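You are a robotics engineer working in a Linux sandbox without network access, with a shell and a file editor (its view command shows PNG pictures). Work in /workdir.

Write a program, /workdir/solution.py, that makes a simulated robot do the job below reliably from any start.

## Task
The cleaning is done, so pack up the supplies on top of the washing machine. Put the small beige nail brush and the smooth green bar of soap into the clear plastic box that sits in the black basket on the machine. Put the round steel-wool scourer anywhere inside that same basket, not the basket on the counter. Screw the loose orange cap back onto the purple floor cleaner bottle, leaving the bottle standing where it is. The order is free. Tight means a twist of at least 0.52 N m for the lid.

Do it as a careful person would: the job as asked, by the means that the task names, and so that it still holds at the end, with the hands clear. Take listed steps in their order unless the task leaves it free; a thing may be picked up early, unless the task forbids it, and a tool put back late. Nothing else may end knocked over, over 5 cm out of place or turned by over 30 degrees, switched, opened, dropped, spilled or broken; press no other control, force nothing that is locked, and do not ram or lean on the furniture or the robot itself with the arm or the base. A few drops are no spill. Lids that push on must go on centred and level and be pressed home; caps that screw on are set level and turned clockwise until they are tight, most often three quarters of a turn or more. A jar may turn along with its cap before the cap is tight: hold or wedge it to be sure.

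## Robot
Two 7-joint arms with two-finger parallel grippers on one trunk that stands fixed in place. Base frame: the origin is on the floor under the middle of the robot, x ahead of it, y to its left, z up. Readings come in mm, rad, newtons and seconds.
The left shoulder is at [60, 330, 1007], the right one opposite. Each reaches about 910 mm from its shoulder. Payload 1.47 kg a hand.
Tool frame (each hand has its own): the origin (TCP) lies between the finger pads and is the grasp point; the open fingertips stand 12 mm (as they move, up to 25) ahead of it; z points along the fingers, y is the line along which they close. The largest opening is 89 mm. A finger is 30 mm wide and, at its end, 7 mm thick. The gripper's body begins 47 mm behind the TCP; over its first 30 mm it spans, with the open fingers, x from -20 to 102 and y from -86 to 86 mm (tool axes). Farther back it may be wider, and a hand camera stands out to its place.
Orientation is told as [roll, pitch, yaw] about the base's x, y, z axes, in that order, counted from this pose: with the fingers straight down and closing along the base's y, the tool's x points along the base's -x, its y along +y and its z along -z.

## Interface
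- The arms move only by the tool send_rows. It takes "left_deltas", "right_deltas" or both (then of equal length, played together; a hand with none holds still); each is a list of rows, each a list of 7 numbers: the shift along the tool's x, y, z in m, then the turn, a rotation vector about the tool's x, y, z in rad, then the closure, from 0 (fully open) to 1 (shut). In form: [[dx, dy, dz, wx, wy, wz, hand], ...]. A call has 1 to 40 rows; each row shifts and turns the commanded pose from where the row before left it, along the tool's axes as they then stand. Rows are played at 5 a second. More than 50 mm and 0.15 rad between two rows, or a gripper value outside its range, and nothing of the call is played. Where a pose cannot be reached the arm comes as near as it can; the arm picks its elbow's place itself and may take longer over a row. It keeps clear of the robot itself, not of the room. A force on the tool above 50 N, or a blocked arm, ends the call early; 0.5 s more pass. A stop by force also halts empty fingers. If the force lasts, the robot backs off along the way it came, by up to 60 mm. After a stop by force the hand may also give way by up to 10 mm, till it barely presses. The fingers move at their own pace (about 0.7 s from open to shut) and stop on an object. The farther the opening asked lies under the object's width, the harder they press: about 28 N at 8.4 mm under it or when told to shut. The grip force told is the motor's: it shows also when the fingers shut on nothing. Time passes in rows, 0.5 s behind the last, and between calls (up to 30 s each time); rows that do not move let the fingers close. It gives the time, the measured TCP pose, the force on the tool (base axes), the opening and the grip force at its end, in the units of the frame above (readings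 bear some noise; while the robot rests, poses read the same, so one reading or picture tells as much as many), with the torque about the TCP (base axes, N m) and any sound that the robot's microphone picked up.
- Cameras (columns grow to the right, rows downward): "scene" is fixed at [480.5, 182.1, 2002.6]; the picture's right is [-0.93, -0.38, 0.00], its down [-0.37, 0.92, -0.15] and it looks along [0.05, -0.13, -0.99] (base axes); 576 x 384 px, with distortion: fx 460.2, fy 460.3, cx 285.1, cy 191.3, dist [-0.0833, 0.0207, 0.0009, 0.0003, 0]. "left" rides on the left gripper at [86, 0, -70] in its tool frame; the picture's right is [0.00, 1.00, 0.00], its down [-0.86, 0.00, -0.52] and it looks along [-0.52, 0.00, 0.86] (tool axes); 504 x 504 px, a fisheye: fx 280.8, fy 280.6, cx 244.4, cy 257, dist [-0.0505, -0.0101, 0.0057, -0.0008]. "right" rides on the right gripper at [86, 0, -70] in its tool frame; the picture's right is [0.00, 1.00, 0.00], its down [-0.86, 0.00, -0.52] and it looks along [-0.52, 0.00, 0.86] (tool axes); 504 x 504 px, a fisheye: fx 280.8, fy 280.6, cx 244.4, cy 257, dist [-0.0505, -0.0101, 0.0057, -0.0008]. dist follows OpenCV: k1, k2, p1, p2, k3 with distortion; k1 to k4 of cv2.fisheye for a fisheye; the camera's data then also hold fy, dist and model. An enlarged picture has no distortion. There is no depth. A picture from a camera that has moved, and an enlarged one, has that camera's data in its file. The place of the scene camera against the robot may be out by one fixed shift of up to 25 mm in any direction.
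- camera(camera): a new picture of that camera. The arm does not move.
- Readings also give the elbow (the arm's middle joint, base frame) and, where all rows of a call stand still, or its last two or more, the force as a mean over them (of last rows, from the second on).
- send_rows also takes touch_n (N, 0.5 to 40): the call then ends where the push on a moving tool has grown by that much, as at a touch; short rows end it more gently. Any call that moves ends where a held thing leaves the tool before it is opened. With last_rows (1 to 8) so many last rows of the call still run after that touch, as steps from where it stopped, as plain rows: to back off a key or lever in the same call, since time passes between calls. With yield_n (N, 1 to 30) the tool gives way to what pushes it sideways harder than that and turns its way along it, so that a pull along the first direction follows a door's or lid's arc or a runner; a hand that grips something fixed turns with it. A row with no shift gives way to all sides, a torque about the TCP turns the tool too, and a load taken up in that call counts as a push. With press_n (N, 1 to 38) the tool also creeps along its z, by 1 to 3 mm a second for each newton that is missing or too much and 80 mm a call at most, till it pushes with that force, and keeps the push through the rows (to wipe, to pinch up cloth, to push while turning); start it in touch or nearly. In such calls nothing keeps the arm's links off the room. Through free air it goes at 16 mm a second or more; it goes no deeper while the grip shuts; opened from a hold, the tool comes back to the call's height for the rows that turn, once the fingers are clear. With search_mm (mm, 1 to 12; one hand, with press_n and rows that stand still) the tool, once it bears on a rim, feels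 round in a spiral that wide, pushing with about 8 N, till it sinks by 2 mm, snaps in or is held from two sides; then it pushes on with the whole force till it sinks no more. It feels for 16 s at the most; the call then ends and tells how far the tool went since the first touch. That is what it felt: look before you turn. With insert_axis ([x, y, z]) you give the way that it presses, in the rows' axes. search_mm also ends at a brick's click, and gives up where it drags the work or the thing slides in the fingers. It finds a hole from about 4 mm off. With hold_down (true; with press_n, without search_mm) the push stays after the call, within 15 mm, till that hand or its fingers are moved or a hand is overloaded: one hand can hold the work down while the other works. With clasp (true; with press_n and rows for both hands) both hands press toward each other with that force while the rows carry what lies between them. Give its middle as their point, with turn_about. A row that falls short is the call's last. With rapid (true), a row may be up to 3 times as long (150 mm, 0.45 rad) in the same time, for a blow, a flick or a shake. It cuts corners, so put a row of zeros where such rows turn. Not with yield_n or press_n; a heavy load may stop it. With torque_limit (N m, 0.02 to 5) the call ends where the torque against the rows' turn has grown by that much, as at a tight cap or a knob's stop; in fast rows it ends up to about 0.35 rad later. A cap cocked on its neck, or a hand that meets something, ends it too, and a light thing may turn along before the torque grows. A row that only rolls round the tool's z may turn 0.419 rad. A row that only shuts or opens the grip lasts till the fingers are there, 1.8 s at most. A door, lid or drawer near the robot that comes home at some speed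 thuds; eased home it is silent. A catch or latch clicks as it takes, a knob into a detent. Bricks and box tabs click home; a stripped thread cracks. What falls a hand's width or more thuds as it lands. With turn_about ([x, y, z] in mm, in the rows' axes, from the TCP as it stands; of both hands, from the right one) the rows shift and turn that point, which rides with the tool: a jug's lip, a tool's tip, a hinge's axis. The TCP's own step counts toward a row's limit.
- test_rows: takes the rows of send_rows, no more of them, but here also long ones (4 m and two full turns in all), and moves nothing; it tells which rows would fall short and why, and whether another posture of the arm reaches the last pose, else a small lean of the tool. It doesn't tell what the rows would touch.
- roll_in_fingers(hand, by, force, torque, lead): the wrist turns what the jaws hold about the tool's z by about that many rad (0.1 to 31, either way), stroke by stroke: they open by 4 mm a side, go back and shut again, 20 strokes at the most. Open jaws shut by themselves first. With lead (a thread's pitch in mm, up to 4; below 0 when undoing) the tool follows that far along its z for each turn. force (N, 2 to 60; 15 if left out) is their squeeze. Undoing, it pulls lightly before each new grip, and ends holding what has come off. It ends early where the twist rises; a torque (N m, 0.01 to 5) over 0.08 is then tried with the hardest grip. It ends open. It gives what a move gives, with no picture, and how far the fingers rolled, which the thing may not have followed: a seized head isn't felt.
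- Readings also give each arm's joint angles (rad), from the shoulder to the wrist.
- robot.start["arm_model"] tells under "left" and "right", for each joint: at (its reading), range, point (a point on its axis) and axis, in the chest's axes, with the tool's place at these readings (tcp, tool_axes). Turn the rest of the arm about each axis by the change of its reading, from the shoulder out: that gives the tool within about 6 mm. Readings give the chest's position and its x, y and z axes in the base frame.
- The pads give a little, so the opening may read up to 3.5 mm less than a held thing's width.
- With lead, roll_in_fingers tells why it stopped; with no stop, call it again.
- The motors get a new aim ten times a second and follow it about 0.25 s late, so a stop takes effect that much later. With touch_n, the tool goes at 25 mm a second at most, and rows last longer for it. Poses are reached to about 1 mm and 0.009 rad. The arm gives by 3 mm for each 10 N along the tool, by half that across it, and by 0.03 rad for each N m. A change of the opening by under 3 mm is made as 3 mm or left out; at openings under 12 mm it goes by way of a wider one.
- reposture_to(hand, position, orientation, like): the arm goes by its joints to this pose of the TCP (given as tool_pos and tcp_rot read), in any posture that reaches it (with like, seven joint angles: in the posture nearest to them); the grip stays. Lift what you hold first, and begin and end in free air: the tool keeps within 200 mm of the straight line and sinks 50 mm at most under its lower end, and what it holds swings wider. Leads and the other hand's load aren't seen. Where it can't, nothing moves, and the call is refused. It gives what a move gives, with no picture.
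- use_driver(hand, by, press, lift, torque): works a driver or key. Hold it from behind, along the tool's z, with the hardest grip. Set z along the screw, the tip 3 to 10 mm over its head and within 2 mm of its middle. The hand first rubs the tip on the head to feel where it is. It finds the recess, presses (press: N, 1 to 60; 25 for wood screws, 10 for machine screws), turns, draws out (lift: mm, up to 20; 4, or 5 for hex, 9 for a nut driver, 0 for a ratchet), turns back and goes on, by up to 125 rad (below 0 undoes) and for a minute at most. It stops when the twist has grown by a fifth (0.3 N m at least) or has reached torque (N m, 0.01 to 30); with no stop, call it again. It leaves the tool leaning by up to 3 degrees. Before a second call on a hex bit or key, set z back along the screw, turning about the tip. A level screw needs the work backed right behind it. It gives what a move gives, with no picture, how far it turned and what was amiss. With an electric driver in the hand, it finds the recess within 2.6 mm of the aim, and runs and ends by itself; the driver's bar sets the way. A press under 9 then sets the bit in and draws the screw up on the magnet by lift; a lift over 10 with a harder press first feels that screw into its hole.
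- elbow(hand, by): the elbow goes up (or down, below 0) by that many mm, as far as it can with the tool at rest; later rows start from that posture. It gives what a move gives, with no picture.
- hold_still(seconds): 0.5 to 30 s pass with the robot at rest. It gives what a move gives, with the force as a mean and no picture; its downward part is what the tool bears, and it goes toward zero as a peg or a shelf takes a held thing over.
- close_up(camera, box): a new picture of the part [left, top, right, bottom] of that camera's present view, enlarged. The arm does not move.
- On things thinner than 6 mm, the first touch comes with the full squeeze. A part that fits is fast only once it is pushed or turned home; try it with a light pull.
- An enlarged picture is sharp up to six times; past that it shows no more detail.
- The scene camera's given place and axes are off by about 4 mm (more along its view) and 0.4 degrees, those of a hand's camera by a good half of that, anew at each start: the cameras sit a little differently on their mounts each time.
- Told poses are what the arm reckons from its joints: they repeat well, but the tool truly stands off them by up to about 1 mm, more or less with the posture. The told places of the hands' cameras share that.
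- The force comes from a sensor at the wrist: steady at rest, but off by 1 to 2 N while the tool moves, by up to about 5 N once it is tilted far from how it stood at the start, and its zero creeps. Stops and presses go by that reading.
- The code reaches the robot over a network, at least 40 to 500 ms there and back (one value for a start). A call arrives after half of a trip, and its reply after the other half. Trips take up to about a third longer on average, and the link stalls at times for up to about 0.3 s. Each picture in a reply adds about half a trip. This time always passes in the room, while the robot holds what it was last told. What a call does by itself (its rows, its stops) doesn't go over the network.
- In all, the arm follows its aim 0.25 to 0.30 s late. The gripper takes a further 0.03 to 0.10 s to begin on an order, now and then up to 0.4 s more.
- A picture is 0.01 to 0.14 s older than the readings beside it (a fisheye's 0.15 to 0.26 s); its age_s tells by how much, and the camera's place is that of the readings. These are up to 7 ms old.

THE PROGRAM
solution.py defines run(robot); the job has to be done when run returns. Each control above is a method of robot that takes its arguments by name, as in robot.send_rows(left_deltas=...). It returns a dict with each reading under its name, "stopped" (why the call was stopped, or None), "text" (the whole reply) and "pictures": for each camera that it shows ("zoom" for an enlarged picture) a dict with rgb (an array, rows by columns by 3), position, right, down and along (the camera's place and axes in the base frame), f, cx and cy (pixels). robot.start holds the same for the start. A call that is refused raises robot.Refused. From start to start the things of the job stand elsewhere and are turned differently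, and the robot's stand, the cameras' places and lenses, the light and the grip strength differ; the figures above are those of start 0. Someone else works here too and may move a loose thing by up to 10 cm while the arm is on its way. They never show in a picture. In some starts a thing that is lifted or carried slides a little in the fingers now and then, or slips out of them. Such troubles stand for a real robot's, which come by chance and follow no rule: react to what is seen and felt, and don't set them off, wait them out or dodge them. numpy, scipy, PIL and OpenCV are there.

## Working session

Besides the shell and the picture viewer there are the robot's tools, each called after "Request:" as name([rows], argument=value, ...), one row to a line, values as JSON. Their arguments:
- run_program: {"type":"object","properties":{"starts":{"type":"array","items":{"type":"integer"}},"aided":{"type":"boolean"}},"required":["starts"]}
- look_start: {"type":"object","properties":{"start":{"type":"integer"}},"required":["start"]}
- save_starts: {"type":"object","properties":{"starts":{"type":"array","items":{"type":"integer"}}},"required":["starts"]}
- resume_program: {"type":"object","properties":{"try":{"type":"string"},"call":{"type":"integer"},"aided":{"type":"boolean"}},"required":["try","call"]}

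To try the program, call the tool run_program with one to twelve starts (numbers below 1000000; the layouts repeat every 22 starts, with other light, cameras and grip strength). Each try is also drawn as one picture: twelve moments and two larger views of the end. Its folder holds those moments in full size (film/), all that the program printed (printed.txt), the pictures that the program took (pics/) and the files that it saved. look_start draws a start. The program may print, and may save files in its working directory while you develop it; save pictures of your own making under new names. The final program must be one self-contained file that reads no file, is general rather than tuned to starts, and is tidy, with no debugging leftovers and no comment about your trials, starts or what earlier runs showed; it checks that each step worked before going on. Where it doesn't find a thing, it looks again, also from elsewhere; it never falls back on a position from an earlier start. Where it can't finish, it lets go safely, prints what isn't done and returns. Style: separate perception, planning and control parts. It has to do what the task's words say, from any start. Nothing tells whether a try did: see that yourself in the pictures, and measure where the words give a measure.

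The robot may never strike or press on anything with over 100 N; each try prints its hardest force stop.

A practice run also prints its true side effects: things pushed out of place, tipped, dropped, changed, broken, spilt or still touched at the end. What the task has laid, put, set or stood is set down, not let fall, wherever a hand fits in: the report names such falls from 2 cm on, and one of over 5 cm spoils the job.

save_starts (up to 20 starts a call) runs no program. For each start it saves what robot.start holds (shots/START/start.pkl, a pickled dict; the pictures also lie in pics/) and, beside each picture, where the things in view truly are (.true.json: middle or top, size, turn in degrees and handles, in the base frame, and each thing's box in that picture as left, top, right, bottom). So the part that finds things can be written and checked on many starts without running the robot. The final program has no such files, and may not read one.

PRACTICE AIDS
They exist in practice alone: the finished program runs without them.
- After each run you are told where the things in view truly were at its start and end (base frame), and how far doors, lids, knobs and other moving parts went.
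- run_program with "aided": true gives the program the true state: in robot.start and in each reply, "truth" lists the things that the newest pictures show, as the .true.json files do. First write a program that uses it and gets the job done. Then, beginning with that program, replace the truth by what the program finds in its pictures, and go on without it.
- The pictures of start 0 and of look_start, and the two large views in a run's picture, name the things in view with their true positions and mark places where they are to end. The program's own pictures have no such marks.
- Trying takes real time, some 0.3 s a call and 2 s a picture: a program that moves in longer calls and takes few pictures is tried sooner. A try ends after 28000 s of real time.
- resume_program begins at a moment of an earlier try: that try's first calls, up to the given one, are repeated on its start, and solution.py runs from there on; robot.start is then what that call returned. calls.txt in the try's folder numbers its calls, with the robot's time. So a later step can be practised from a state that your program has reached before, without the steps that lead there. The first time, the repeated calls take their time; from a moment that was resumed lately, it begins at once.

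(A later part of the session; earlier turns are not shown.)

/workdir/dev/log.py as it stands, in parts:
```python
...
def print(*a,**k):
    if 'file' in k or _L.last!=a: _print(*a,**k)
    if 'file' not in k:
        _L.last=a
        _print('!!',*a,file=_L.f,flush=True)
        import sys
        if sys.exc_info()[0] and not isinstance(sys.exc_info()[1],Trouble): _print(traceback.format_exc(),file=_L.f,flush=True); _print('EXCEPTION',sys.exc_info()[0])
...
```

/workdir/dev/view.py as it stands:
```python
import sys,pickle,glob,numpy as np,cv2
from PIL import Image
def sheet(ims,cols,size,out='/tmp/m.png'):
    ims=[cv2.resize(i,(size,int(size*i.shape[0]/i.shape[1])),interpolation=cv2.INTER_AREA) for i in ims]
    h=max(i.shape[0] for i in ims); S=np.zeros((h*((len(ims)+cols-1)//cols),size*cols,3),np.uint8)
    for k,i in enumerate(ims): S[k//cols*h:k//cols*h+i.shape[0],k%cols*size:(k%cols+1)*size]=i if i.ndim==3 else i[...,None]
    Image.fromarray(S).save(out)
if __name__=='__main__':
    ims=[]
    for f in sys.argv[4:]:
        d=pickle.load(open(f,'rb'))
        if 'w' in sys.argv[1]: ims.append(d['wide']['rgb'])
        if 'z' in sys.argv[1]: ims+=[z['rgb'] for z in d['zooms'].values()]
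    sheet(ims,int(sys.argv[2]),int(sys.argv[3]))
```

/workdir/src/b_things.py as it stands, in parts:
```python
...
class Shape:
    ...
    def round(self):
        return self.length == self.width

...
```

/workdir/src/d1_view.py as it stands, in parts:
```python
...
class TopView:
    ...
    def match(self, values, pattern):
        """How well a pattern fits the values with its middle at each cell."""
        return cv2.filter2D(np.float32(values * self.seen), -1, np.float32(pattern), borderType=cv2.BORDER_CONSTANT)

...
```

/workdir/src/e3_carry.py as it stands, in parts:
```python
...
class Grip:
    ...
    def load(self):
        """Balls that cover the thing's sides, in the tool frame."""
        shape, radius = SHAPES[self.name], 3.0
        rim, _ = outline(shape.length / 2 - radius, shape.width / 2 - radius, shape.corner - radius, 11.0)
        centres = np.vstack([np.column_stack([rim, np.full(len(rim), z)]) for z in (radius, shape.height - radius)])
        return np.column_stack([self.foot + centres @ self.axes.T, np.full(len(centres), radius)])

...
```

View /workdir/runs/034_start205/film.png

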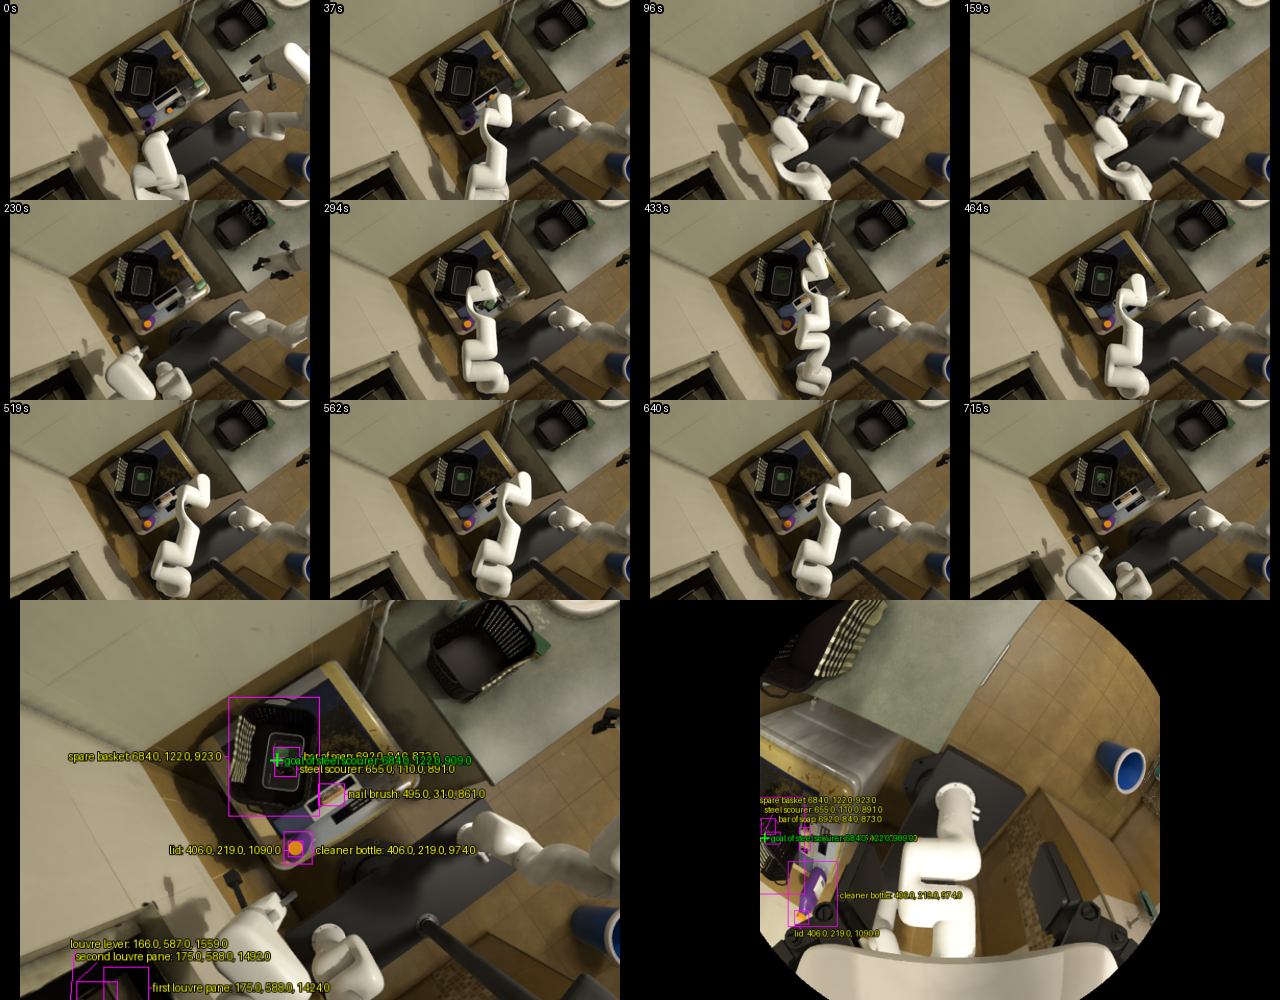

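```bash
cd /workdir; grep -n -A48 "^DROP brush" runs/034_start205/log.txt | cut -c1-170; cat dev/pics.py
```

```text
368:DROP brush [([495.0, 31.0, 861.0], 135)]
369-!! Trouble: dropped
370-RECOVER
371-  #318 t434 hold_s r  [ 195.2 -564.  1289.8] w 84.5 0.0 F [-0.3, 0.3, 0.1] -0.01 
372-    find box by scene #319 (665 107 138) err (-1 1 -1) tilt None z 858 
373-    find bottle by scene #320 (406 217 108) err (-0 -2 -1) tilt 0 z 974 
374-SEEK ['brush']
375-    find brush by left #321 NOT FOUND 
376-    fit_tumbled brush 1 views #323 share 0.64 pitch 2 roll -134 yaw 89 z 866 err [-12. -24.  22.] tilt 134 true 135 
377-    fit_tumbled brush 1 views #324 share 0.63 pitch 13 roll -120 yaw 83 z 856 err [-7.  7. 12.] tilt 119 true 135 
378-    fit_tumbled brush 1 views #325 share 0.46 pitch 16 roll -144 yaw 151 z 850 err [  6. 228.   6.] tilt 141 true 135 
379-    fit_tumbled brush 1 views #326 share 0.23 pitch -3 roll -131 yaw 100 z 867 err [-10. -88.  23.] tilt 130 true 135 
380-    find brush by right #326 (483 7 89) err (-12 -24 -1) tilt 135 z 861 
381-    fit_tumbled brush 1 views #328 share 0.46 pitch 0 roll -90 yaw 90 z 856 err [-8. -2. 12.] tilt 90 true 135 
382-    fit_tumbled brush 1 views #329 share 0.46 pitch 0 roll -90 yaw 91 z 856 err [-7. -2. 12.] tilt 90 true 135 
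383-    fit_tumbled brush 1 views #330 share 0.24 pitch 40 roll 40 yaw 129 z 850 err [-64. 247.   6.] tilt 54 true 135 
384-    fit_tumbled brush 1 views #331 share 0.35 pitch 0 roll -90 yaw 1 z 850 err [ 85. 266.   6.] tilt 90 true 135 
385-    fit_tumbled brush 1 views #332 share 0.18 pitch 30 roll -46 yaw 54 z 850 err [ 48. 258.   6.] tilt 53 true 135 
386-    find brush by scene #332 NOT FOUND 
387-REST right
388-  #333 t444 repost l  [ 380.2    0.5 1045.7] w 63.2 0.0 F [1.8, 0.9, -0.1] 0.05 
389-  #334 t445 send_r l  [ 381.2    1.2 1045.5] w 63.2 0.0 F [1.3, 0.8, -0.1] 0.03 
390-  #337 t447 send_r l  [ 399.  -137.4 1044.9] w 63.2 0.0 F [1.8, 1.1, 0.0] 0.05 
391-  #340 t450 send_r l  [ 528.2  -84.2 1045.2] w 63.2 0.1 F [1.3, 1.4, 0.2] 0.02 
392-    fit_tumbled brush 3 views #342 share 0.55 pitch 0 roll -106 yaw 90 z 856 err [-3.  2. 12.] tilt 106 true 135 
393-    inspect done 
394-SET_ASIDE brush 0.0
395-    plan_grip brush left 10 2.6s
396-REST right
397-PICK left brush 10
398-  #343 t458 repost l  [491.3  30.8 993. ] w 63.2 0.0 F [0.7, 0.5, -0.1] 0.0 
399-    fit_thing 0.42 (496 26) 
400-    fit_thing 0.41 (494 24) 
401-    fit_thing 0.31 (348 37) 
402-    fit_thing 0.42 (494 24) 
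403-    fit_thing 0.31 (348 36) 
404-    fit_thing 0.36 (496 27) 
405-    find brush by left #350 NOT FOUND 
406-    find bottle by left #350 NOT FOUND 
407-!! Trouble: the brush is no longer there
408-RECOVER
409-  #351 t461 hold_s r  [ 195.2 -564.  1289.8] w 84.5 0.1 F [-0.4, 0.1, 0.1] 0.0 
410-  #352 t463 send_r l  [491.4  30.6 993.1] w 63.2 0.1 F [0.6, 0.3, -0.1] 0.0 
411-  #353 t464 send_r l  [491.4  30.6 993.1] w 63.2 0.0 F [0.6, 0.3, -0.1] 0.0 
412-    find box by scene #354 (665 107 138) err (-1 1 -1) tilt None z 858 
413-    find bottle by scene #355 (406 217 108) err (-0 -2 -1) tilt 0 z 974 
414-SEEK ['brush']
415-    fit_tumbled brush 1 views #357 share 0.56 pitch 0 roll -90 yaw 90 z 856 err [-2. -0. 12.] tilt 90 true 135 
416-    fit_tumbled brush 1 views #358 share 0.69 pitch -18 roll 116 yaw 73 z 850 err [-155.   13.    6.] tilt 115 true 135 
"""pics.py run cols size n1 n2 ... : sheet of the pictures taken at these calls"""
import sys,glob,json,pickle,numpy as np,cv2; sys.path.insert(0,'/workdir/dev')
from PIL import Image
from view import sheet
def pictures(run):
    """call number -> meta with a loader"""
    run=sorted(glob.glob('/workdir/runs/*'+run))[-1]; M=pickle.load(open(run+'/meta.pkl','rb'))
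    fs=sorted((f for f in glob.glob(run+'/pics/*.png') if '/000_' not in f),key=lambda f:int(f.split('/')[-1].split('_')[0]))
    assert len(fs)==len(M),(len(fs),len(M))
    for m,f in zip(M,fs): m['file']=f
    return {m['n']:m for m in M}
def load(f):
    f=f['file'] if isinstance(f,dict) else f
    return dict(json.load(open(f[:-3]+'json')),rgb=np.array(Image.open(f).convert('RGB')))
if __name__=='__main__':
    P=pictures(sys.argv[1]); ims=[]
    for n in sys.argv[4:]:
        I=np.uint8(255*(load(P[int(n)])['rgb']/255.)**.7); cv2.putText(I,n,(5,25),0,.8,(0,255,255),2); ims.append(I)
    sheet(ims,int(sys.argv[2]),int(sys.argv[3]))
```

```bash
cd /workdir; python3 dev/pics.py 034_start205 3 420 335 336 339 342 344 345
```

```text
(no output)
```

View /tmp/m.png

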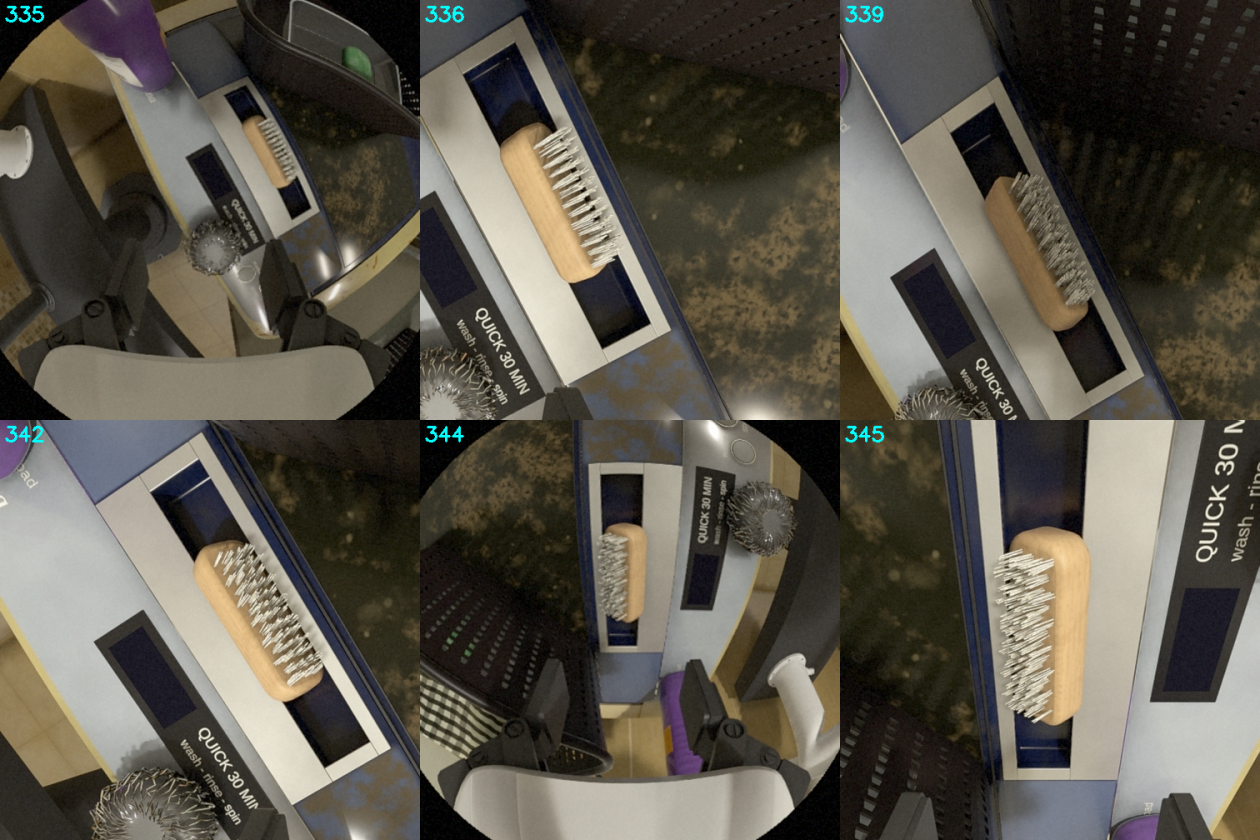

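```bash
cd /workdir; cat src/d2_find.py | sed -n 1,300p
```

```text
# ======================================================================================
# Perception: finding the machine and what stands on it
# ======================================================================================

# The fields of the machine's top in the order that they cover each other: from u to u, from v to v, tone and blueness.
TOP_FIELDS = ((-277, 280, -287, 308, 0.9, -0.4), (-179, 223, -222, 237, -0.7, -0.1), (118, 223, -222, 237, -0.5, 0.7),
              (223, 280, -222, 237, 0.6, 0.1), (-262, -180, -220, 222, 0.6, 0.1), (-179, -99, -205, 225, 0.1, 0.2),
              (-227, -192, -95, 52, -0.9, 0.1), (-179, -105, -95, 110, 1.2, 0.0), (-147, -115, -85, 100, -1.0, 0.4))
ROUGH_SLOPE = 0.027     # a surface whose tone changes by more than this for each mm is rough


def locate_machine(view, near, reach, yaws, cell):
    """The best fit of the fields of the machine's top within reach of a place: (score, place)."""
    top = TopView(view, near, reach + 400, TOP_Z + 2, cell)

    def detail(values):
        return np.clip(top.smooth(values, 0.8 * cell) - top.smooth(values, 6 * cell), -0.5, 0.5)

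    def patterns(u, v):
        painted = np.zeros((2, *u.shape), np.float32)
        for u0, u1, v0, v1, *colour in TOP_FIELDS:
            cover = ramp(np.minimum(u - u0, u1 - u), -cell / 2, cell / 2) * ramp(np.minimum(v - v0, v1 - v), -cell / 2, cell / 2)
            painted += cover * (np.reshape(colour, (2, 1, 1)) - painted)
        details = np.array([detail(layer) for layer in painted])
        return details / (details ** 2).sum()

    score, yaw = top.scan([detail(top.of(view.tone)), detail(top.of(view.blueness))], patterns, 440, yaws)
    return top.peaks(score * (np.hypot(top.u, top.v) < reach), yaw, reach)[0]


def colour_cast(view, machine):
    """The redness and blueness that a camera shows for the white handle of the machine's lid."""
    bar = machine.point(*np.meshgrid(np.arange(-173, -155, 4), np.arange(-80, 100, 6)), TOP_Z + 7)
    tone, redness, blueness = (sample(layer, view.project(bar)) for layer in (view.tone, view.redness, view.blueness))
    bright = tone >= np.percentile(tone, 65)
    return np.array([np.median(redness[bright]), np.median(blueness[bright])])


def likeness(view, name):
    """How much each pixel has the colour of a thing, from 0 to 1."""
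    red, blue = view.redness, view.blueness
    if name == "soap":
        return ramp(np.minimum(-red, 0.05 - blue), 0.0, 0.25)
    if name == "bottle":
        return ramp(np.minimum(1.4 * red, blue), 0.05, 0.4)
    bright = ramp(view.tone - np.log(0.5 * np.exp(np.percentile(view.tone, 90)) + 60), -1.5, -0.9)
    if name == "cap":
        return ramp(np.minimum(2.2 * red + 0.5 * view.glare * ramp(blue, -0.2, -0.4), 0.15 - blue), 0.35, 0.8) * bright
    wood = ramp(red + 0.3 * blue, -0.02, 0.11) * ramp(blue, -0.03, -0.2) * ramp(blue, -0.95, -0.7) * bright
    return np.maximum(wood, 0.6 * view.glare * ramp(blue, 0.0, -0.08) * ramp(blue, -0.35, -0.25))


def speckle(top):
    """How strongly the tone varies round each cell, and that variation's doubled direction as a complex number."""
    tone = top.of(top.view.tone)
    du, dv = np.gradient(tone - top.smooth(tone, 3 * top.cell))
    total, straight, slanted = (top.smooth(part, 2.2 * top.cell) for part in (du * du + dv * dv, du * du - dv * dv, 2 * du * dv))
    return total, straight + 1j * slanted


def grey_speckle(view):
    """How much each pixel looks like steel wool from afar: grey, not black, and speckled rather than striped."""
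    du, dv = np.gradient(cv2.GaussianBlur(view.tone, (0, 0), 0.7))
    total, straight, slanted = (cv2.GaussianBlur(part, (0, 0), 1.5) for part in (du * du + dv * dv, du * du - dv * dv, 2 * du * dv))
    speckled = ramp(np.sqrt(np.maximum(total - np.hypot(straight, slanted), 0)), 0.005, 0.03)
    tinted = np.hypot(cv2.GaussianBlur(view.redness, (0, 0), 1), 0.5 * cv2.GaussianBlur(view.blueness, (0, 0), 1))
    level = view.tone - np.percentile(view.tone, 90)
    return speckled * ramp(tinted, 0.14, 0.06) * ramp(cv2.GaussianBlur(level, (0, 0), 1.5), -2.0, -1.4)


def fit_scourer(view, guess, reach):
    """The middle from which the scourer's dense wires run out to all sides: (share of its ring that shows them, place)."""
    top = TopView(view, guess, reach + 40, guess.z + 29, max(0.5, 0.9 / view.scale(guess.point(0, 0, guess.z))))
    total, direction = speckle(top)
    tangle = ramp(np.sqrt(np.maximum(total - np.abs(direction), 0)), 0.045, 0.085)
    direction /= total + 0.03 ** 2
    u, v = grid(38, top.cell)
    angle, ring = np.arctan2(v, u), band(np.hypot(u, v), 12, 33)
    sectors = []
    for middle in np.arange(6) * np.pi / 3:
        weights = ring * (np.abs(wrap(angle - middle)) < np.pi / 6) * 6
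        sectors.append(-top.match(direction.real, weights * np.cos(2 * angle)) - top.match(direction.imag, weights * np.sin(2 * angle)))
    score = np.sort(sectors, 0)[:4].mean(0) * ramp(top.match(tangle, ring), 0.5, 0.8) * (np.hypot(top.u, top.v) < reach)
    return (top.peaks(score, 0.0, reach) or [(0.0, guess)])[0]


def skin(name, pitch=0.0, roll=0.0):
    """Points on the coloured part of a thing, from the middle of its underside as it would stand upright."""
    shape = SHAPES[name]
    rim, normals = outline(shape.length / 2, shape.width / 2, shape.corner, 3.0)
    points = np.vstack([np.column_stack([rim - inset * normals, np.full(len(rim), height)]) for height, inset in shape.profile])
    return (points - shape.height / 2 * Z) @ (turn(Y, pitch) @ turn(X, roll)).T + shape.height / 2 * Z


def bottle_skin(place):
    """Points on the bottle; its body is a little squarer than an ellipse."""
    angle = np.linspace(0, 2 * np.pi, 48, endpoint=False)
    height, half_u, half_v = BOTTLE_PROFILE.T[..., None]
    power = np.where(half_u > half_v, 0.8, 1.0)
    u, v = (half * np.sign(wave) * np.abs(wave) ** power for half, wave in ((half_u, np.cos(angle)), (half_v, np.sin(angle))))
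    return place.point(u, v, place.z + height).reshape(-1, 3)


def past_bottle(view, bottle):
    """Which pixels the bottle, with its orange label, does not cover."""
    mask = np.ones(view.tone.shape, np.float32)
    if bottle is not None:
        points = bottle_skin(bottle)
        points = points[view.margin(points) > -60]
        if len(points):
            cv2.fillConvexPoly(mask, cv2.convexHull(np.int32(view.project(points))), 0)
    return mask


def spot_thing(view, world, name, near, reach, count=1):
    """Where on the machine a picture has a thing's colour and shape, or the scourer's speckle: (score, place), best first."""
    shape = SHAPES[name]
    top = TopView(view, near, reach + 70, near.z + 0.7 * shape.height, 3.0)
    image = (grey_speckle(view) if name == "scourer" else likeness(view, name)) * past_bottle(view, world.bottle)

    def patterns(u, v):
        distance = outline_distance(u, v, shape.length / 2, shape.width / 2, shape.corner)
        return [band(distance, -99, -3) - 0.7 * band(distance, 6, 18)]

    score, yaw = top.scan([top.of(image)], patterns, 66, [0.0] if shape.round else np.arange(18) * np.pi / 18)
    inside = (world.top_gap(top.points * (1, 1, 0)) < 0) & (np.hypot(top.u, top.v) < reach)
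    return top.peaks(score * inside, yaw, 55.0, count)


def fit_solid(sights, model, guess, spread, reaches=(14, 7, 3)):
    """Fit a thing's pose to (view, image) pairs, then to the sharpest edges: (share of its outline that the images bear out, values)."""
    values, share = fit_contour(sights, model, guess, spread, reaches)
    return share, fit_contour([(view, view.colour) for view, _ in sights], model, values, spread, (2, 1.3))[0]


def fit_thing(view, name, guess, by_colour=True):
    """Where a thing lies, near a guess, by its colour or else by any edges: (share, place)."""
    points, image = skin(name, guess.pitch, guess.roll), likeness(view, name) if by_colour else view.colour
    share, (x, y, _, yaw, *_) = fit_solid(
        [(view, image)], lambda p: points @ (turn(Z, p[3]) @ turn(Y, p[4]) @ turn(X, p[5])).T + p[:3],
        (guess.x, guess.y, guess.z, guess.yaw, 0, 0), (15, 15, 3, 0.3, 0.06, 0.03))
    return share, replace(guess, x=x, y=y, yaw=guess.yaw if SHAPES[name].round else yaw)


def underside_sign(view, name, centre, axes):
    """Above zero where the side that should be a thing's underside is rough, as bristles and the inside of a cap are;
    below zero where it is smooth, and zero where it is out of sight. The centre is that of the coloured part."""
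    u, v = (axis.ravel() for axis in np.meshgrid(np.linspace(-1, 1, 61), np.linspace(-1, 1, 25)))
    facing, scale = unit(centre - view.eye) @ axes[:, 2], view.scale(centre)

    def slopes(patch, direction, blur):
        tone = cv2.GaussianBlur(view.tone, (0, 0), max(blur * scale, 0.8))
        ends = sample(tone, view.project(centre + (patch + np.array([[direction], [-direction]]) / 2) @ axes.T))
        return ends[0] - ends[1]

    if name == "brush":
        bristles = np.column_stack([35 * u, 9 * v, np.full(len(u), -19)])
        slope, shown = np.median(np.abs(slopes(bristles, X, 0.4))), ramp(facing, -0.5, -0.2)
    else:
        mouth = np.column_stack([13 * u, 13 * v, np.full(len(u), -12)])[np.hypot(u, v) < 1]
        slope, shown = np.hypot(slopes(mouth, X, 0.8), slopes(mouth, Y, 0.8)).mean(), ramp(facing, 0.1, 0.4)
    return shown * np.log(slope / ROUGH_SLOPE + 0.1)


def fit_tumbled(views, name, guess):
    """Where and how a thing lies that may have come to rest any way up, and on top of something: (share, place)."""
    shape, sights = SHAPES[name], [(view, likeness(view, name)) for view in views]
    waist = (shape.profile[0][0] + shape.height) / 2
    points = skin(name) - waist * Z

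    def fit(start):
        share, values = fit_solid(sights, lambda p: points @ (Rotation.from_rotvec(p[3:]).as_matrix() @ start).T + p[:3],
                                  (guess.x, guess.y, guess.z + 20, 0, 0, 0), (20, 20, 20, 0.4, 0.4, 0.4), (22, 12, 6, 3))
        return share, values[:3], Rotation.from_rotvec(values[3:]).as_matrix() @ start

    def merit(share, centre, axes):
        signs = [axes[2, 2]] if name == "soap" else [underside_sign(view, name, centre, axes) for view in views]
        return share + 0.06 * np.mean(signs) + 0.004 * axes[:, 2] @ guess.axes[:, 2]

    leans = [(0, 0), *((yaw, 45) for yaw in range(0, 360, 60)), (0, 90), (60, 90), (120, 90)]
    starts = ([turn(Z, yaw) @ turn(Y, pitch) for yaw, pitch in np.radians(leans)] if shape.round
              else turn(Z, guess.yaw) @ turn(X, np.radians((0, 45, -45, 90))))
    either_way = [(share, centre, axes @ turn(X, flip)) for share, centre, axes in map(fit, starts) for flip in (0, np.pi)]
    share, centre, axes = max(either_way, key=lambda fit: merit(*fit))
    place = lying(shape, centre + (shape.height / 2 - waist) * axes[:, 2], axes, 0.18)
    floor = guess.z + shape.sag(place.pitch) * shape.round
    return share, place if place.z > floor + 7 else replace(place, z=floor)


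def fit_held(view, grip, position, axes):
    """How a thing sits in the fingers of a tool at this pose: (share, grip)."""
    points, image = skin(grip.name, roll=grip.roll), likeness(view, grip.name)

    def slid(p):
        return replace(grip, foot=turn(Y, p[3]) @ grip.foot + p[:3], axes=turn(Y, p[3]) @ grip.axes)

    def model(p):
        return position + (slid(p).foot + points @ slid(p).axes.T) @ axes.T

    starts = [(0, 0, 0, 0), (0, 0, 0, 0.2), (0, 0, 0, -0.2), (0, 0, 0, 0.4), (0, 0, 0, -0.4), (14, 0, 0, 0), (-14, 0, 0, 0), (0, 0, 12, 0)]
    fits = [fit_solid([(view, image)], model, start, (8, 3, 5, 0.06)) for start in starts]
    share, values = max(fits, key=lambda fit: fit[0] - 0.25 * abs(fit[1][3]) - 0.003 * np.linalg.norm(fit[1][:3]))
    return share, slid(values)


def bright_lines(top):
    tone = top.of(top.view.tone)
    return ramp(tone - cv2.morphologyEx(tone, cv2.MORPH_OPEN, np.ones((5, 5))), 0.1, 0.7)


def darkness(top):
    """How dark it is round each cell, from 0 to 1, against the bright parts of the picture."""
    return ramp(top.smooth(top.of(top.view.tone), 7) - np.percentile(top.view.tone, 90), -0.8, -1.3)


def spot_box(view, near, reach, yaws, count):
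    """Where a picture has a bright line on black that is shaped like the clear box's rim, best first."""
    top = TopView(view, near, reach + 130, BOX_RIM_Z, 3.0)

    def patterns(u, v):
        distance = outline_distance(u, v, *BOX_RIM_HALF, BOX_CORNER)
        return [band(distance, -4, 4) - band(np.abs(distance), 9, 20)]

    score, yaw = top.scan([bright_lines(top) * darkness(top)], patterns, 130, yaws)
    return [place for _, place in top.peaks(score * (np.hypot(top.u, top.v) < reach), yaw, 40, count)]


def fit_box(view, guess):
    """Where the box stands, near a guess: (share of its rim that shows as a bright line with black round it, place)."""
    rim, normals = outline(*BOX_RIM_HALF, BOX_CORNER, 4.0)
    (x, y, yaw, z), _ = fit_contour([(view, view.tone)], lambda p: Place(*p[:3]).point(*rim.T, p[3]),
                                    (guess.x, guess.y, guess.yaw, BOX_RIM_Z), (15, 15, 0.2, 1.5), (14, 8, 5, 5), line=True)
    box = Place(x, y, yaw)
    across = box.point(*(rim + np.arange(-12, 25, 1.5)[:, None, None] * normals).transpose(2, 0, 1), z)
    tone = sample(view.tone, view.project(across))
    inner, line, outer = tone[:4].mean(0), tone[6:11].max(0), np.log(np.exp(tone[13:]).mean(0))
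    shown = ramp(line - np.maximum(inner, outer), 0.1, 0.35) * ramp(outer - np.percentile(view.tone, 90), -1.1, -1.5)
    return float(np.mean(shown * (view.margin(across[8]) > 2))), box


def locate_basket(view, box):
    """The basket round the box, from above: dark up to its rim, with the striped cloth across one long side."""
    top = TopView(view, box, 290, BASKET_RIM_Z, 3.0)
    plain = cv2.medianBlur(top.of(view.tone), 5)
    edges = np.clip(plain - top.smooth(plain, 9), -0.2, 0.2) * 5
    cream = ramp(top.of(view.blueness), -0.05, -0.2) * ramp(top.of(view.redness), 0.12, 0.04)

    def patterns(u, v):
        distance = outline_distance(u, v, *BASKET_RIM_HALF, BASKET_CORNER) - 4
        cloth = (np.abs(u) < CLOTH_HALF_LENGTH - 15) & (v > 0)
        return [(band(distance, 0, 10) - band(distance, -10, 0)) * ~cloth, 8 * band(distance, -16, 4) * cloth]

    found = []
    for side in (0, np.pi):
        score, yaw = top.scan([edges, bright_lines(top) * cream], patterns, 220, side + np.radians(np.arange(-12, 13, 4)))
        usual = box.shifted(0, 0, side).shifted(0, BOX_OFFSET)
        off = np.hypot(*usual.local(top.points))
        score = 1 + score - np.minimum(off / 50, 0.4) - 2 * np.abs(yaw - side)
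        found += [(fit, usual if apart(place, usual) < 20 else place) for fit, place in top.peaks(score * (off < 60), yaw, 60)]
    return max(found, key=lambda peak: peak[0])[1]


def fit_bottle(views, guess, yaws=(0.0,), reaches=(12, 6, 4)):
    """Where the bottle stands, near a guess: (share, place)."""
    sights = [(view, likeness(view, "bottle")) for view in views]

    def model(p):
        points = bottle_skin(Place(*p[:3]))
        return points + np.outer(points[:, 2] - TOP_Z - 130, (p[3], p[4], 0))

    fits = [fit_contour(sights, model, (guess.x, guess.y, guess.yaw + yaw, 0, 0), (25, 25, 0.6, 0.015, 0.015), reaches) for yaw in yaws]
    values, share = max(fits, key=lambda fit: fit[1])
    return share, Place(*values[:3])


def locate_bottle(views, near, reach):
    """The place where all views show purple from the bottle's foot up to its neck: (share, place)."""
    score = 0
    for view in views:
        purple = likeness(view, "bottle")
        for height, radius in ((8, 30), (160, 30), (222, 20)):
            top = TopView(view, near, reach + 40, TOP_Z + height, 5.0)
            score = score + top.match(top.of(purple), band(np.hypot(*grid(40, 5.0)), -9, radius))
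    found = top.peaks(score * (np.hypot(top.u, top.v) < reach), 0.0, reach)
    return fit_bottle(views, found[0][1], np.arange(4) * np.pi / 4, (30, 20, 12, 6, 4)) if found else (0.0, near)


def fit_level(view, points):
    """How far something at a known height lies beside its model's points, by its sharpest edges: (share, shift)."""
    fits = [fit_contour([(view, view.colour)], lambda p: points + p, (u, v, 0), (8, 8, 0.5), (5, 3, 2, 1.3))
            for u, v in ((0, 0), (5, 0), (-5, 0), (0, 5), (0, -5))]
    shift, share = max(fits, key=lambda fit: fit[1] - 0.02 * np.linalg.norm(fit[0]))
    return share, shift * (1, 1, 0)
```

```bash
cd /workdir; cat src/d3_eyes.py
```

```text
# ======================================================================================
# Perception: keeping track of the scene
# ======================================================================================

SURE = 1.3      # a thing that shows this many times as clearly as it must is not looked for any farther


class Camera:
    """One camera with its latest whole view, and what has been learnt of its shift (in its own axes) and its tint."""

    def __init__(self, body, name):
        self.body, self.name = body, name
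        self.shift, self.tint = np.zeros(3), np.zeros(2)
        self.view = View(body.readings["pictures"][name])

    def look(self):
        self.view = View(self.body.call("camera", camera=self.name)["pictures"][self.name], self.shift, self.tint)

    def close_up(self, point, radius):
        """An enlarged view of a ball round a point, or the whole view if the point is not well inside it."""
        if self.view.margin(point) < 12:
            return self.view
        middle, half = self.view.project(point), max(radius * self.view.scale(point), 32)
        box = np.clip([middle - half, middle + half], 0, self.view.size - 1).astype(int).ravel().tolist()
        return View(self.body.call("close_up", camera=self.name, box=box)["pictures"]["zoom"], self.shift, self.tint)

    def close_up_of(self, name, place):
        shape = SHAPES[name]
        return self.close_up(place.point(0, 0, place.z + shape.height / 2), shape.length / 2 + 32)

    def surer(self, known, seen):
        """The place to keep: the distant scene camera overrules what is known only where something has clearly moved."""
        unmoved = known is not None and apart(known, seen) < 14 and abs(twist(known, seen)) < 0.25
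        return known if self.name == "scene" and unmoved else seen


class Eyes:
    """Looks with the robot's cameras and keeps the world up to date."""

    def __init__(self, body):
        self.body = body
        self.cameras = {name: Camera(body, name) for name in CAMERAS}
        self.world = World(self.calibrate())
        self.doubted = set()    # the things that may lie any way up

    def calibrate(self):
        """Find the machine, and by it each camera's tint and the scene camera's shift against the robot."""
        for camera in self.cameras.values():
            score, rough = locate_machine(camera.view, Place(550, 0), 550, np.radians(np.arange(-90, 91, 4)), 10.0)
            if score > 0.25:
                break
        else:
            raise Trouble("the washing machine is not to be seen")
        rough = locate_machine(camera.view, rough, 50, np.radians(np.arange(-3, 3.5, 0.5)), 4.0)[1]
        fits = {name: locate_machine(camera.view, rough, 50, [0.0], 4.0) for name, camera in self.cameras.items()}
        for name, camera in self.cameras.items():
            camera.tint = colour_cast(camera.view, fits[name][1])
        trust = [1e-4 if name == "scene" else max(score - 0.15, 0) for name, (score, _) in fits.items()]
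        middle = np.average([place.xy for _, place in fits.values()], 0, trust)
        scene = self.cameras["scene"]
        scene.shift = scene.view.axes[:, :2] @ (middle - fits["scene"][1].xy)
        return Place(*middle, rough.yaw)

    def nearest_cameras(self):
        middle = self.world.machine.point(0, 0, TOP_Z)
        return [*sorted(HANDS, key=lambda hand: np.linalg.norm(self.body.pose(hand)[0] - middle)), "scene"]

    def missing(self, names, cameras=None):
        """Look with the cameras in turn for all that is named, till it is found for sure; gives what none of them shows."""
        clarity = dict.fromkeys(names, 0.0)
        for camera in map(self.cameras.get, cameras or self.nearest_cameras()):
            doubtful = [name for name in names if clarity[name] < SURE]
            if doubtful:
                camera.look()
                clarity.update({name: self.find(camera, name, clarity[name]) for name in doubtful})
        return [name for name in names if not clarity[name]]

    def find(self, camera, name, to_beat=0.0):
        """Look for something in a camera's latest view; gives how clearly it has been seen so far, or zero."""
        if name in SHAPES:
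            return self.find_thing(camera, name, to_beat) or self.confirm_thing(camera, name)
        return SURE * (self.find_box(camera) if name == "box" else self.find_bottle(camera))

    def find_box(self, camera):
        """The farther from its known place the box seems to be, the more of its rim has to show."""
        world, known = self.world, self.world.box
        searches = [(known, 130, np.arange(-32, 33, 4))] if known else []
        for near, reach, yaws in searches + [(world.machine, 330, np.arange(0, 180, 4))]:
            guesses = [known] * (near is known) + spot_box(camera.view, near, reach, np.radians(yaws), 4)
            share, box = max((fit_box(camera.view, guess) for guess in guesses), key=lambda fit: fit[0], default=(0.0, None))
            if share > (0.78 if near is not known else 0.55 if apart(known, box) > 25 else 0.35):
                if known:
                    world.move_box(camera.surer(known, box))
                else:
                    world.box, world.basket = box, locate_basket(camera.view, box)
                return True
        return False

    def find_bottle(self, camera):
        world, known = self.world, self.world.bottle
        fits = [fit_bottle([camera.view], known)] if known else []
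        share, guess = max(fits + [locate_bottle([camera.view], world.machine, 400)], key=lambda fit: fit[0])
        if share > 0.2:
            share, guess = fit_bottle([camera.close_up(guess.point(0, 0, TOP_Z + 130), 150)], guess, (0.0, 0.3, -0.3))
        if share > 0.35:
            world.bottle = camera.surer(known, guess)
        return share > 0.35 or (share > 0.25 and known is not None and apart(known, guess) < 15)

    def check_bottle(self):
        """Measure the bottle from two sides: with both hands' cameras or, where one has no view of it, with the scene camera."""
        if not self.missing(["bottle"]):
            for pair in itertools.combinations([self.cameras[name] for name in (*HANDS, "scene")], 2):
                for camera in pair:
                    camera.look()
                share, bottle = fit_bottle([camera.view for camera in pair], self.world.bottle, (0.0, 0.2, -0.2))
                if share > 0.28:
                    self.world.bottle = bottle
                    return
        raise Trouble("the bottle is no longer there")

    def find_thing(self, camera, name, to_beat):
        world, known, doubted = self.world, self.world.things.get(name), name in self.doubted
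        count, least_score, least_share = (6, 0.0, 0.15) if name == "scourer" else (4, 0.2, 0.5) if doubted else (2, 0.35, 0.5)
        hard_to_spot = known and (name == "scourer" or not known.upright or known.z != world.support_z(known.xy))
        for near, reach in ([(known, 130)] if known else []) + [(world.machine, 400)]:
            spots = spot_thing(camera.view, world, name, near, reach, count)
            guesses = [replace(place, z=world.support_z(place.xy)) for score, place in spots if score > least_score]
            for guess in [known] * bool(hard_to_spot and near is known and not doubted) + guesses:
                view = camera.close_up_of(name, guess)
                if name == "scourer":
                    share, place = fit_scourer(view, guess, 30) if view.scale(guess.point(0, 0, guess.z)) > 0.9 else (0.0, guess)
                else:
                    share, place = fit_tumbled([view], name, guess) if doubted else fit_thing(view, name, guess)
                if share / least_share > max(to_beat, 1) and (doubted or not world.taken(name, place)):
                    world.things[name], to_beat = camera.surer(known, place), share / least_share
                    if to_beat > SURE or (known and apart(known, place) < 25):
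                        return to_beat
        return to_beat

    def note_lie(self, name, views):
        """Tell how a thing lies by close views of it from several sides."""
        guess = self.world.things.pop(name)
        share, place = fit_tumbled(views, name, replace(guess, z=self.world.support_z(guess.xy)))
        if share < 0.4:
            raise Trouble(f"what looked like the {name} is something else")
        self.world.things[name] = place

    def confirm_thing(self, camera, name):
        """Glare can take a thing's colour; then its edges alone may show that it still lies where it was."""
        known = self.world.things.get(name)
        if known is None or name == "scourer":
            return 0.0
        share, place = fit_thing(camera.close_up_of(name, known), name, known, by_colour=False)
        if share < 0.6 or apart(known, place) > 12:
            return 0.0
        self.world.things[name] = camera.surer(known, place)
        return 1.0

    def check_grip(self, hand, grip):
        """How a thing now sits in the fingers, by the hand's latest view; as they centre it, it shows that camera's shift too."""
        if grip.name in ("scourer", "cap"):
            return grip
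        camera = self.cameras[hand]
        share, seen = fit_held(camera.view, grip, *self.body.pose(hand))
        if share < 0.3:
            return grip
        aside = np.clip(camera.shift[0] - seen.middle[1], -5, 5) - camera.shift[0]
        camera.shift[0] += aside
        camera.view.eye += aside * camera.view.axes[0]
        seen = replace(seen, foot=seen.foot - seen.middle[1] * Y)
        slid = np.linalg.norm(seen.middle - grip.middle) > 2.5 or np.linalg.norm(rotation_between(grip.axes, seen.axes)) > 0.08
        return seen if slid else grip

    def aim_cap(self, hand, grip):
        """Where to bring the held cap; seeing it and the bottle's mouth in one view cancels that camera's own errors."""
        camera, (foot, axes) = self.cameras[hand], grip.thing_pose(*self.body.pose(hand))
        mouth = self.world.bottle.point(0, 0, TOP_Z + MOUTH_HEIGHT)
        rim = outline(MOUTH_RADIUS, MOUTH_RADIUS, MOUTH_RADIUS, 1.5)[0] @ np.eye(2, 3)
        camera.look()
        cap_share, cap_shift = fit_level(camera.close_up(foot + 12 * axes[:, 2], 40), foot + skin("cap") @ axes.T)
        mouth_share, mouth_shift = fit_level(camera.close_up(mouth, 40), mouth + rim)
        return (mouth + mouth_shift * (mouth_share > 0.3) - cap_shift * (cap_share > 0.3))[:2]

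    def cap_on_neck(self, name):
        """Where a camera shows the cap on the bottle's neck, or None."""
        camera, neck = self.cameras[name], replace(self.world.bottle, z=NECK_Z - CAP_SINK)
        camera.look()
        share, place = fit_thing(camera.close_up_of("cap", neck), "cap", neck)
        return place if share > 0.45 and apart(place, neck) < 15 else None
```

```bash
cd /workdir; cat > dev/slips.py <<'EOF'
"""natural slips: where they happen and where things land"""
import glob,re,sys,pickle,numpy as np
NM={'soap':'bar of soap','brush':'nail brush','scourer':'steel scourer','cap':'lid'}
for d in sorted(glob.glob('/workdir/runs/0*')):
    if int(d.split('/')[-1][:3])<int(sys.argv[1]): continue
    try: L=open(d+'/log.txt').read().split('\n'); M=pickle.load(open(d+'/meta.pkl','rb'))
    except Exception: continue
    name=None; grab=None; phase=''
    for i,l in enumerate(L):
        if l.startswith('PICK'): name=l.split()[2]; grab=None
        if re.match('[A-Z]{4}',l): phase=l.split()[0]
        m=re.match(r'\s+#(\d+) t\d+ (\w+) (\w).*?\[\s*([-\d. ]+)\] w ([\d.]+) ([\d.]+)',l)
        if not m: continue
        n=int(m[1]); p=np.array(m[4].split(),float)
        if grab is None and phase=='PICK' and float(m[6])>3: grab=p
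        if 'left the tool' in l and name:
            t=next((t for x in M if x['n']>n for t in x['truth'] or [] if t['name']==NM[name]),None)
            if grab is None: print(d[-12:],name,phase,'no grab'); continue
            print(d[-12:],name,phase,m[2],'from',grab.round(),'at +',(p-grab).round(),'lands',t and (np.array(t['centre'])-grab*(1,1,0)).round(),t and t.get('tilt'))
EOF
python3 dev/slips.py 18
```

```text
018_start101 cap TIGHTEN_CAP send_r from [398.  56. 882.] at + [-13.  76. 233.] lands [ -20.   80. 1090.] 0
018_start103 cap TIGHTEN_CAP send_r from [398.  54. 881.] at + [ 14. 127. 239.] lands [  -4.  124. 1090.] 0
018_start103 brush PICK send_r from [ 674. -206.  892.] at + [-4.  2. 55.] lands [ 10.   2. 867.] 0
018_start104 cap TIGHTEN_CAP send_r from [453.  53. 882.] at + [-13. 134. 238.] lands [-1.00e+00  1.21e+02  1.09e+03] 0
018_start104 soap PICK send_r from [ 488. -206.  881.] at + [  2.  -2. 105.] lands [-11. -13. 866.] 2
018_start106 cap TIGHTEN_CAP send_r from [501. 109. 880.] at + [-29. 129. 239.] lands None None
020_start110 brush PICK send_r from [ 686. -150.  890.] at + [-1. -0. 43.] lands [  4. -10. 867.] 0
020_start112 scourer PICK send_r from [458. -33. 883.] at + [ 1.  1. 61.] lands [  4.  -9. 868.] 0
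020_start121 brush PICK send_r from [ 676. -202.  893.] at + [ -0.  -0. 102.] lands [-40.  10. 867.] 180
020_start121 brush PLACE repost from [ 631. -187.  888.] at + [106.  38. 246.] lands [143.  -7. 867.] 180
021_start112 soap PICK send_r from [ 487. -202.  880.] at + [ 1. -4. 83.] lands [-15.  -5. 865.] 0
021_start116 brush PICK send_r from [ 741. -208.  886.] at + [-5. -2. 56.] lands [  0.   0. 867.] 0
021_start119 cap PICK send_r from [500.  55. 882.] at + [-1.  2. 71.] lands [ -1.  -0. 862.] 0
022_start131 brush PLACE repost from [ 446. -673.  886.] at + [167. 158. 216.] lands [218.  60. 867.] 180
022_start131 brush PICK send_r from [ 658. -619.  888.] at + [-4. -1. 73.] lands [ -2.  -6. 867.] 180
022_start139 brush PICK send_r from [ 676. -200.  891.] at + [-0.  0. 56.] lands [ 14.  -7. 867.] 0
023_start139 brush PICK send_r from [ 676. -199.  892.] at + [-0.  1. 41.] lands [ 12. -17. 867.] 0
023_start139 brush PLACE repost from [ 673. -207.  892.] at + [  7.  87. 355.] lands [ 91. 128. 867.] 180
023_start150 soap PICK send_r from [ 542. -162.  880.] at + [-1.  0. 50.] lands [ -4.   2. 867.] 5
023_start150 brush PICK send_r from [684. -27. 890.] at + [-13.  -4.  63.] lands [  0.  -3. 867.] 0
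027_start165 cap REST repost from [565.   9. 880.] at + [  2.  68. 268.] lands [ 28.  14. 862.] 0
027_start165 soap PICK send_r from [ 438. -204.  881.] at + [ 1. -0. 50.] lands [ -8.  -4. 866.] 4
027_start165 soap PICK send_r from [441. -33. 893.] at + [-1.  0. 26.] lands [-15.   6. 866.] 4
027_start165 brush PICK no grab
027_start167 brush PICK no grab
027_start167 brush PICK no grab
027_start169 brush PICK send_r from [481. -77. 897.] at + [ 1.  0. 44.] lands [ -2.  -2. 873.] 180
027_start169 brush PLACE repost from [476. -79. 898.] at + [ 92.  36. 212.] lands [-52. 123. 871.] 83
027_start169 brush PICK send_r from [424.  41. 898.] at + [ 1. -2. 63.] lands [-45. -24. 867.] 0
027_start169 brush PICK send_r from [381.  14. 887.] at + [-0. -0. 41.] lands [ -2.   3. 867.] 0
030_start176 soap PICK send_r from [ 441. -159.  879.] at + [  1.  -5. 104.] lands [  2. -10. 867.] 5
030_start176 soap PICK send_r from [ 442. -169.  879.] at + [ 2. -1. 76.] lands [ -2.  -1. 867.] 5
030_start177 soap PICK send_r from [458.  42. 896.] at + [-3.  1. 24.] lands [ 10.   3. 871.] 0
030_start179 brush PICK send_r from [ 688. -204.  890.] at + [ 1.  1. 62.] lands [  7.   4. 867.] 0
030_start179 brush PICK send_r from [553. -76. 883.] at + [ 1.  1. 57.] lands [ -4.   9. 867.] 180
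030_start179 brush PICK send_r from [553. -73. 883.] at + [ 1. -2. 71.] lands [ -2.  -2. 867.] 180
030_start181 brush PICK send_r from [688. -80. 883.] at + [-63. -39.  73.] lands [-32. -74. 871.] 175
030_start181 brush REST repost from [688. -80. 883.] at + [-63. -40.  73.] lands [-32. -74. 871.] 175
030_start181 brush PLACE repost from [ 647. -155.  885.] at + [ 82.  74. 360.] lands [204. -85. 867.] 180
031_start177 soap PICK send_r from [ 440. -207.  881.] at + [-1.  1. 45.] lands [ -0.  -5. 867.] 5
031_start177 soap PICK send_r from [ 438. -208.  881.] at + [ 2.  2. 78.] lands [-15.  -5. 865.] 0
031_start177 soap PICK send_r from [ 645. -156.  892.] at + [-1.  0. 26.] lands [ 14.  -4. 865.] 11
031_start177 soap PICK send_r from [ 667. -152.  894.] at + [-3. -3. 23.] lands [  7. -15. 865.] 11
031_start177 soap PICK send_r from [ 665. -163.  891.] at + [-1.  1. 26.] lands [  9.  -3. 865.] 0
031_start177 soap PICK send_r from [ 667. -166.  890.] at + [ 0.  2. 25.] lands [ 15.  -3. 865.] 11
031_start177 soap PICK send_r from [ 683. -162.  889.] at + [-0. -1. 21.] lands [  9. -12. 865.] 0
031_start177 soap PICK send_r from [ 691. -166.  889.] at + [-1.  0. 24.] lands [ 13. -10. 865.] 11
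031_start179 brush PICK send_r from [ 687. -202.  890.] at + [ 1. -0. 69.] lands [ 10. -10. 867.] 0
031_start182 brush PICK send_r from [ 624. -117.  887.] at + [-16.  15. 105.] lands [-15.  24. 868.] 90
031_start183 soap PICK send_r from [528.  17. 886.] at + [-1. -0.  1.] lands [  7.  16. 868.] 18
031_start183 soap RECOVER send_r from [528.  17. 886.] at + [ 5.  2. 27.] lands [  7.  16. 868.] 18
031_start183 soap PICK send_r from [526.  21. 885.] at + [ 4.  2. 25.] lands [  9.  14. 868.] 18
031_start183 soap PICK send_r from [526.  24. 886.] at + [0. 0. 0.] lands [  8.  11. 868.] 22
031_start183 soap PICK send_r from [540.  27. 898.] at + [-2.  3. 22.] lands [ 12.  11. 865.] 11
031_start184 cap PICK no grab
032_start189 soap PICK send_r from [ 436. -210.  876.] at + [ 0. -1. 65.] lands [-13.   0. 865.] 0
032_start189 scourer PLACE repost from [409. -30. 883.] at + [150.  72. 174.] lands [150.  89. 867.] 0
032_start190 soap PICK send_r from [ 438. -209.  879.] at + [-0.  0. 42.] lands [ -1.  -3. 867.] 5
032_start191 soap PICK send_r from [ 440. -210.  881.] at + [ 0. -1. 46.] lands [ -4.  -1. 867.] 5
032_start191 brush PICK send_r from [ 686. -203.  889.] at + [-0.  1. 78.] lands [ -9. -13. 867.] 77
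032_start193 brush PICK send_r from [ 734. -201.  890.] at + [-4. -1. 62.] lands [ 88.   2. 867.] 180
032_start195 brush PICK send_r from [ 624. -121.  888.] at + [ 0. -1. 41.] lands [  2.  -2. 867.] 0
032_start195 brush PICK send_r from [ 624. -121.  888.] at + [-4.  4. 62.] lands [  0. -16. 867.] 0
032_start196 soap PICK send_r from [ 489. -202.  881.] at + [ 1. -1. 66.] lands [-16.  -6. 865.] 0
034_start182 cap PICK send_r from [539. -24. 899.] at + [0. 0. 0.] lands [  9.   0. 860.] 128
034_start182 brush PICK send_r from [667. -66. 882.] at + [-4.  2. 63.] lands [ -7. -16. 867.] 180
034_start182 cap PLACE repost from [543. -38. 900.] at + [ 68. -24.  87.] lands [ 88.  72. 862.] 180
034_start204 soap PICK send_r from [506. -67. 887.] at + [-16.  11.  89.] lands [-29.  -6. 867.] 4
034_start204 brush PICK send_r from [702. -85. 884.] at + [-6.  4. 65.] lands [ 10.  -4. 867.] 180
034_start204 soap PICK send_r from [468. -85. 882.] at + [ 1.  3. 67.] lands [ -1.   9. 865.] 6
034_start205 soap PICK send_r from [ 440. -211.  878.] at + [-1.  0. 86.] lands [-17.  -6. 865.] 0
```

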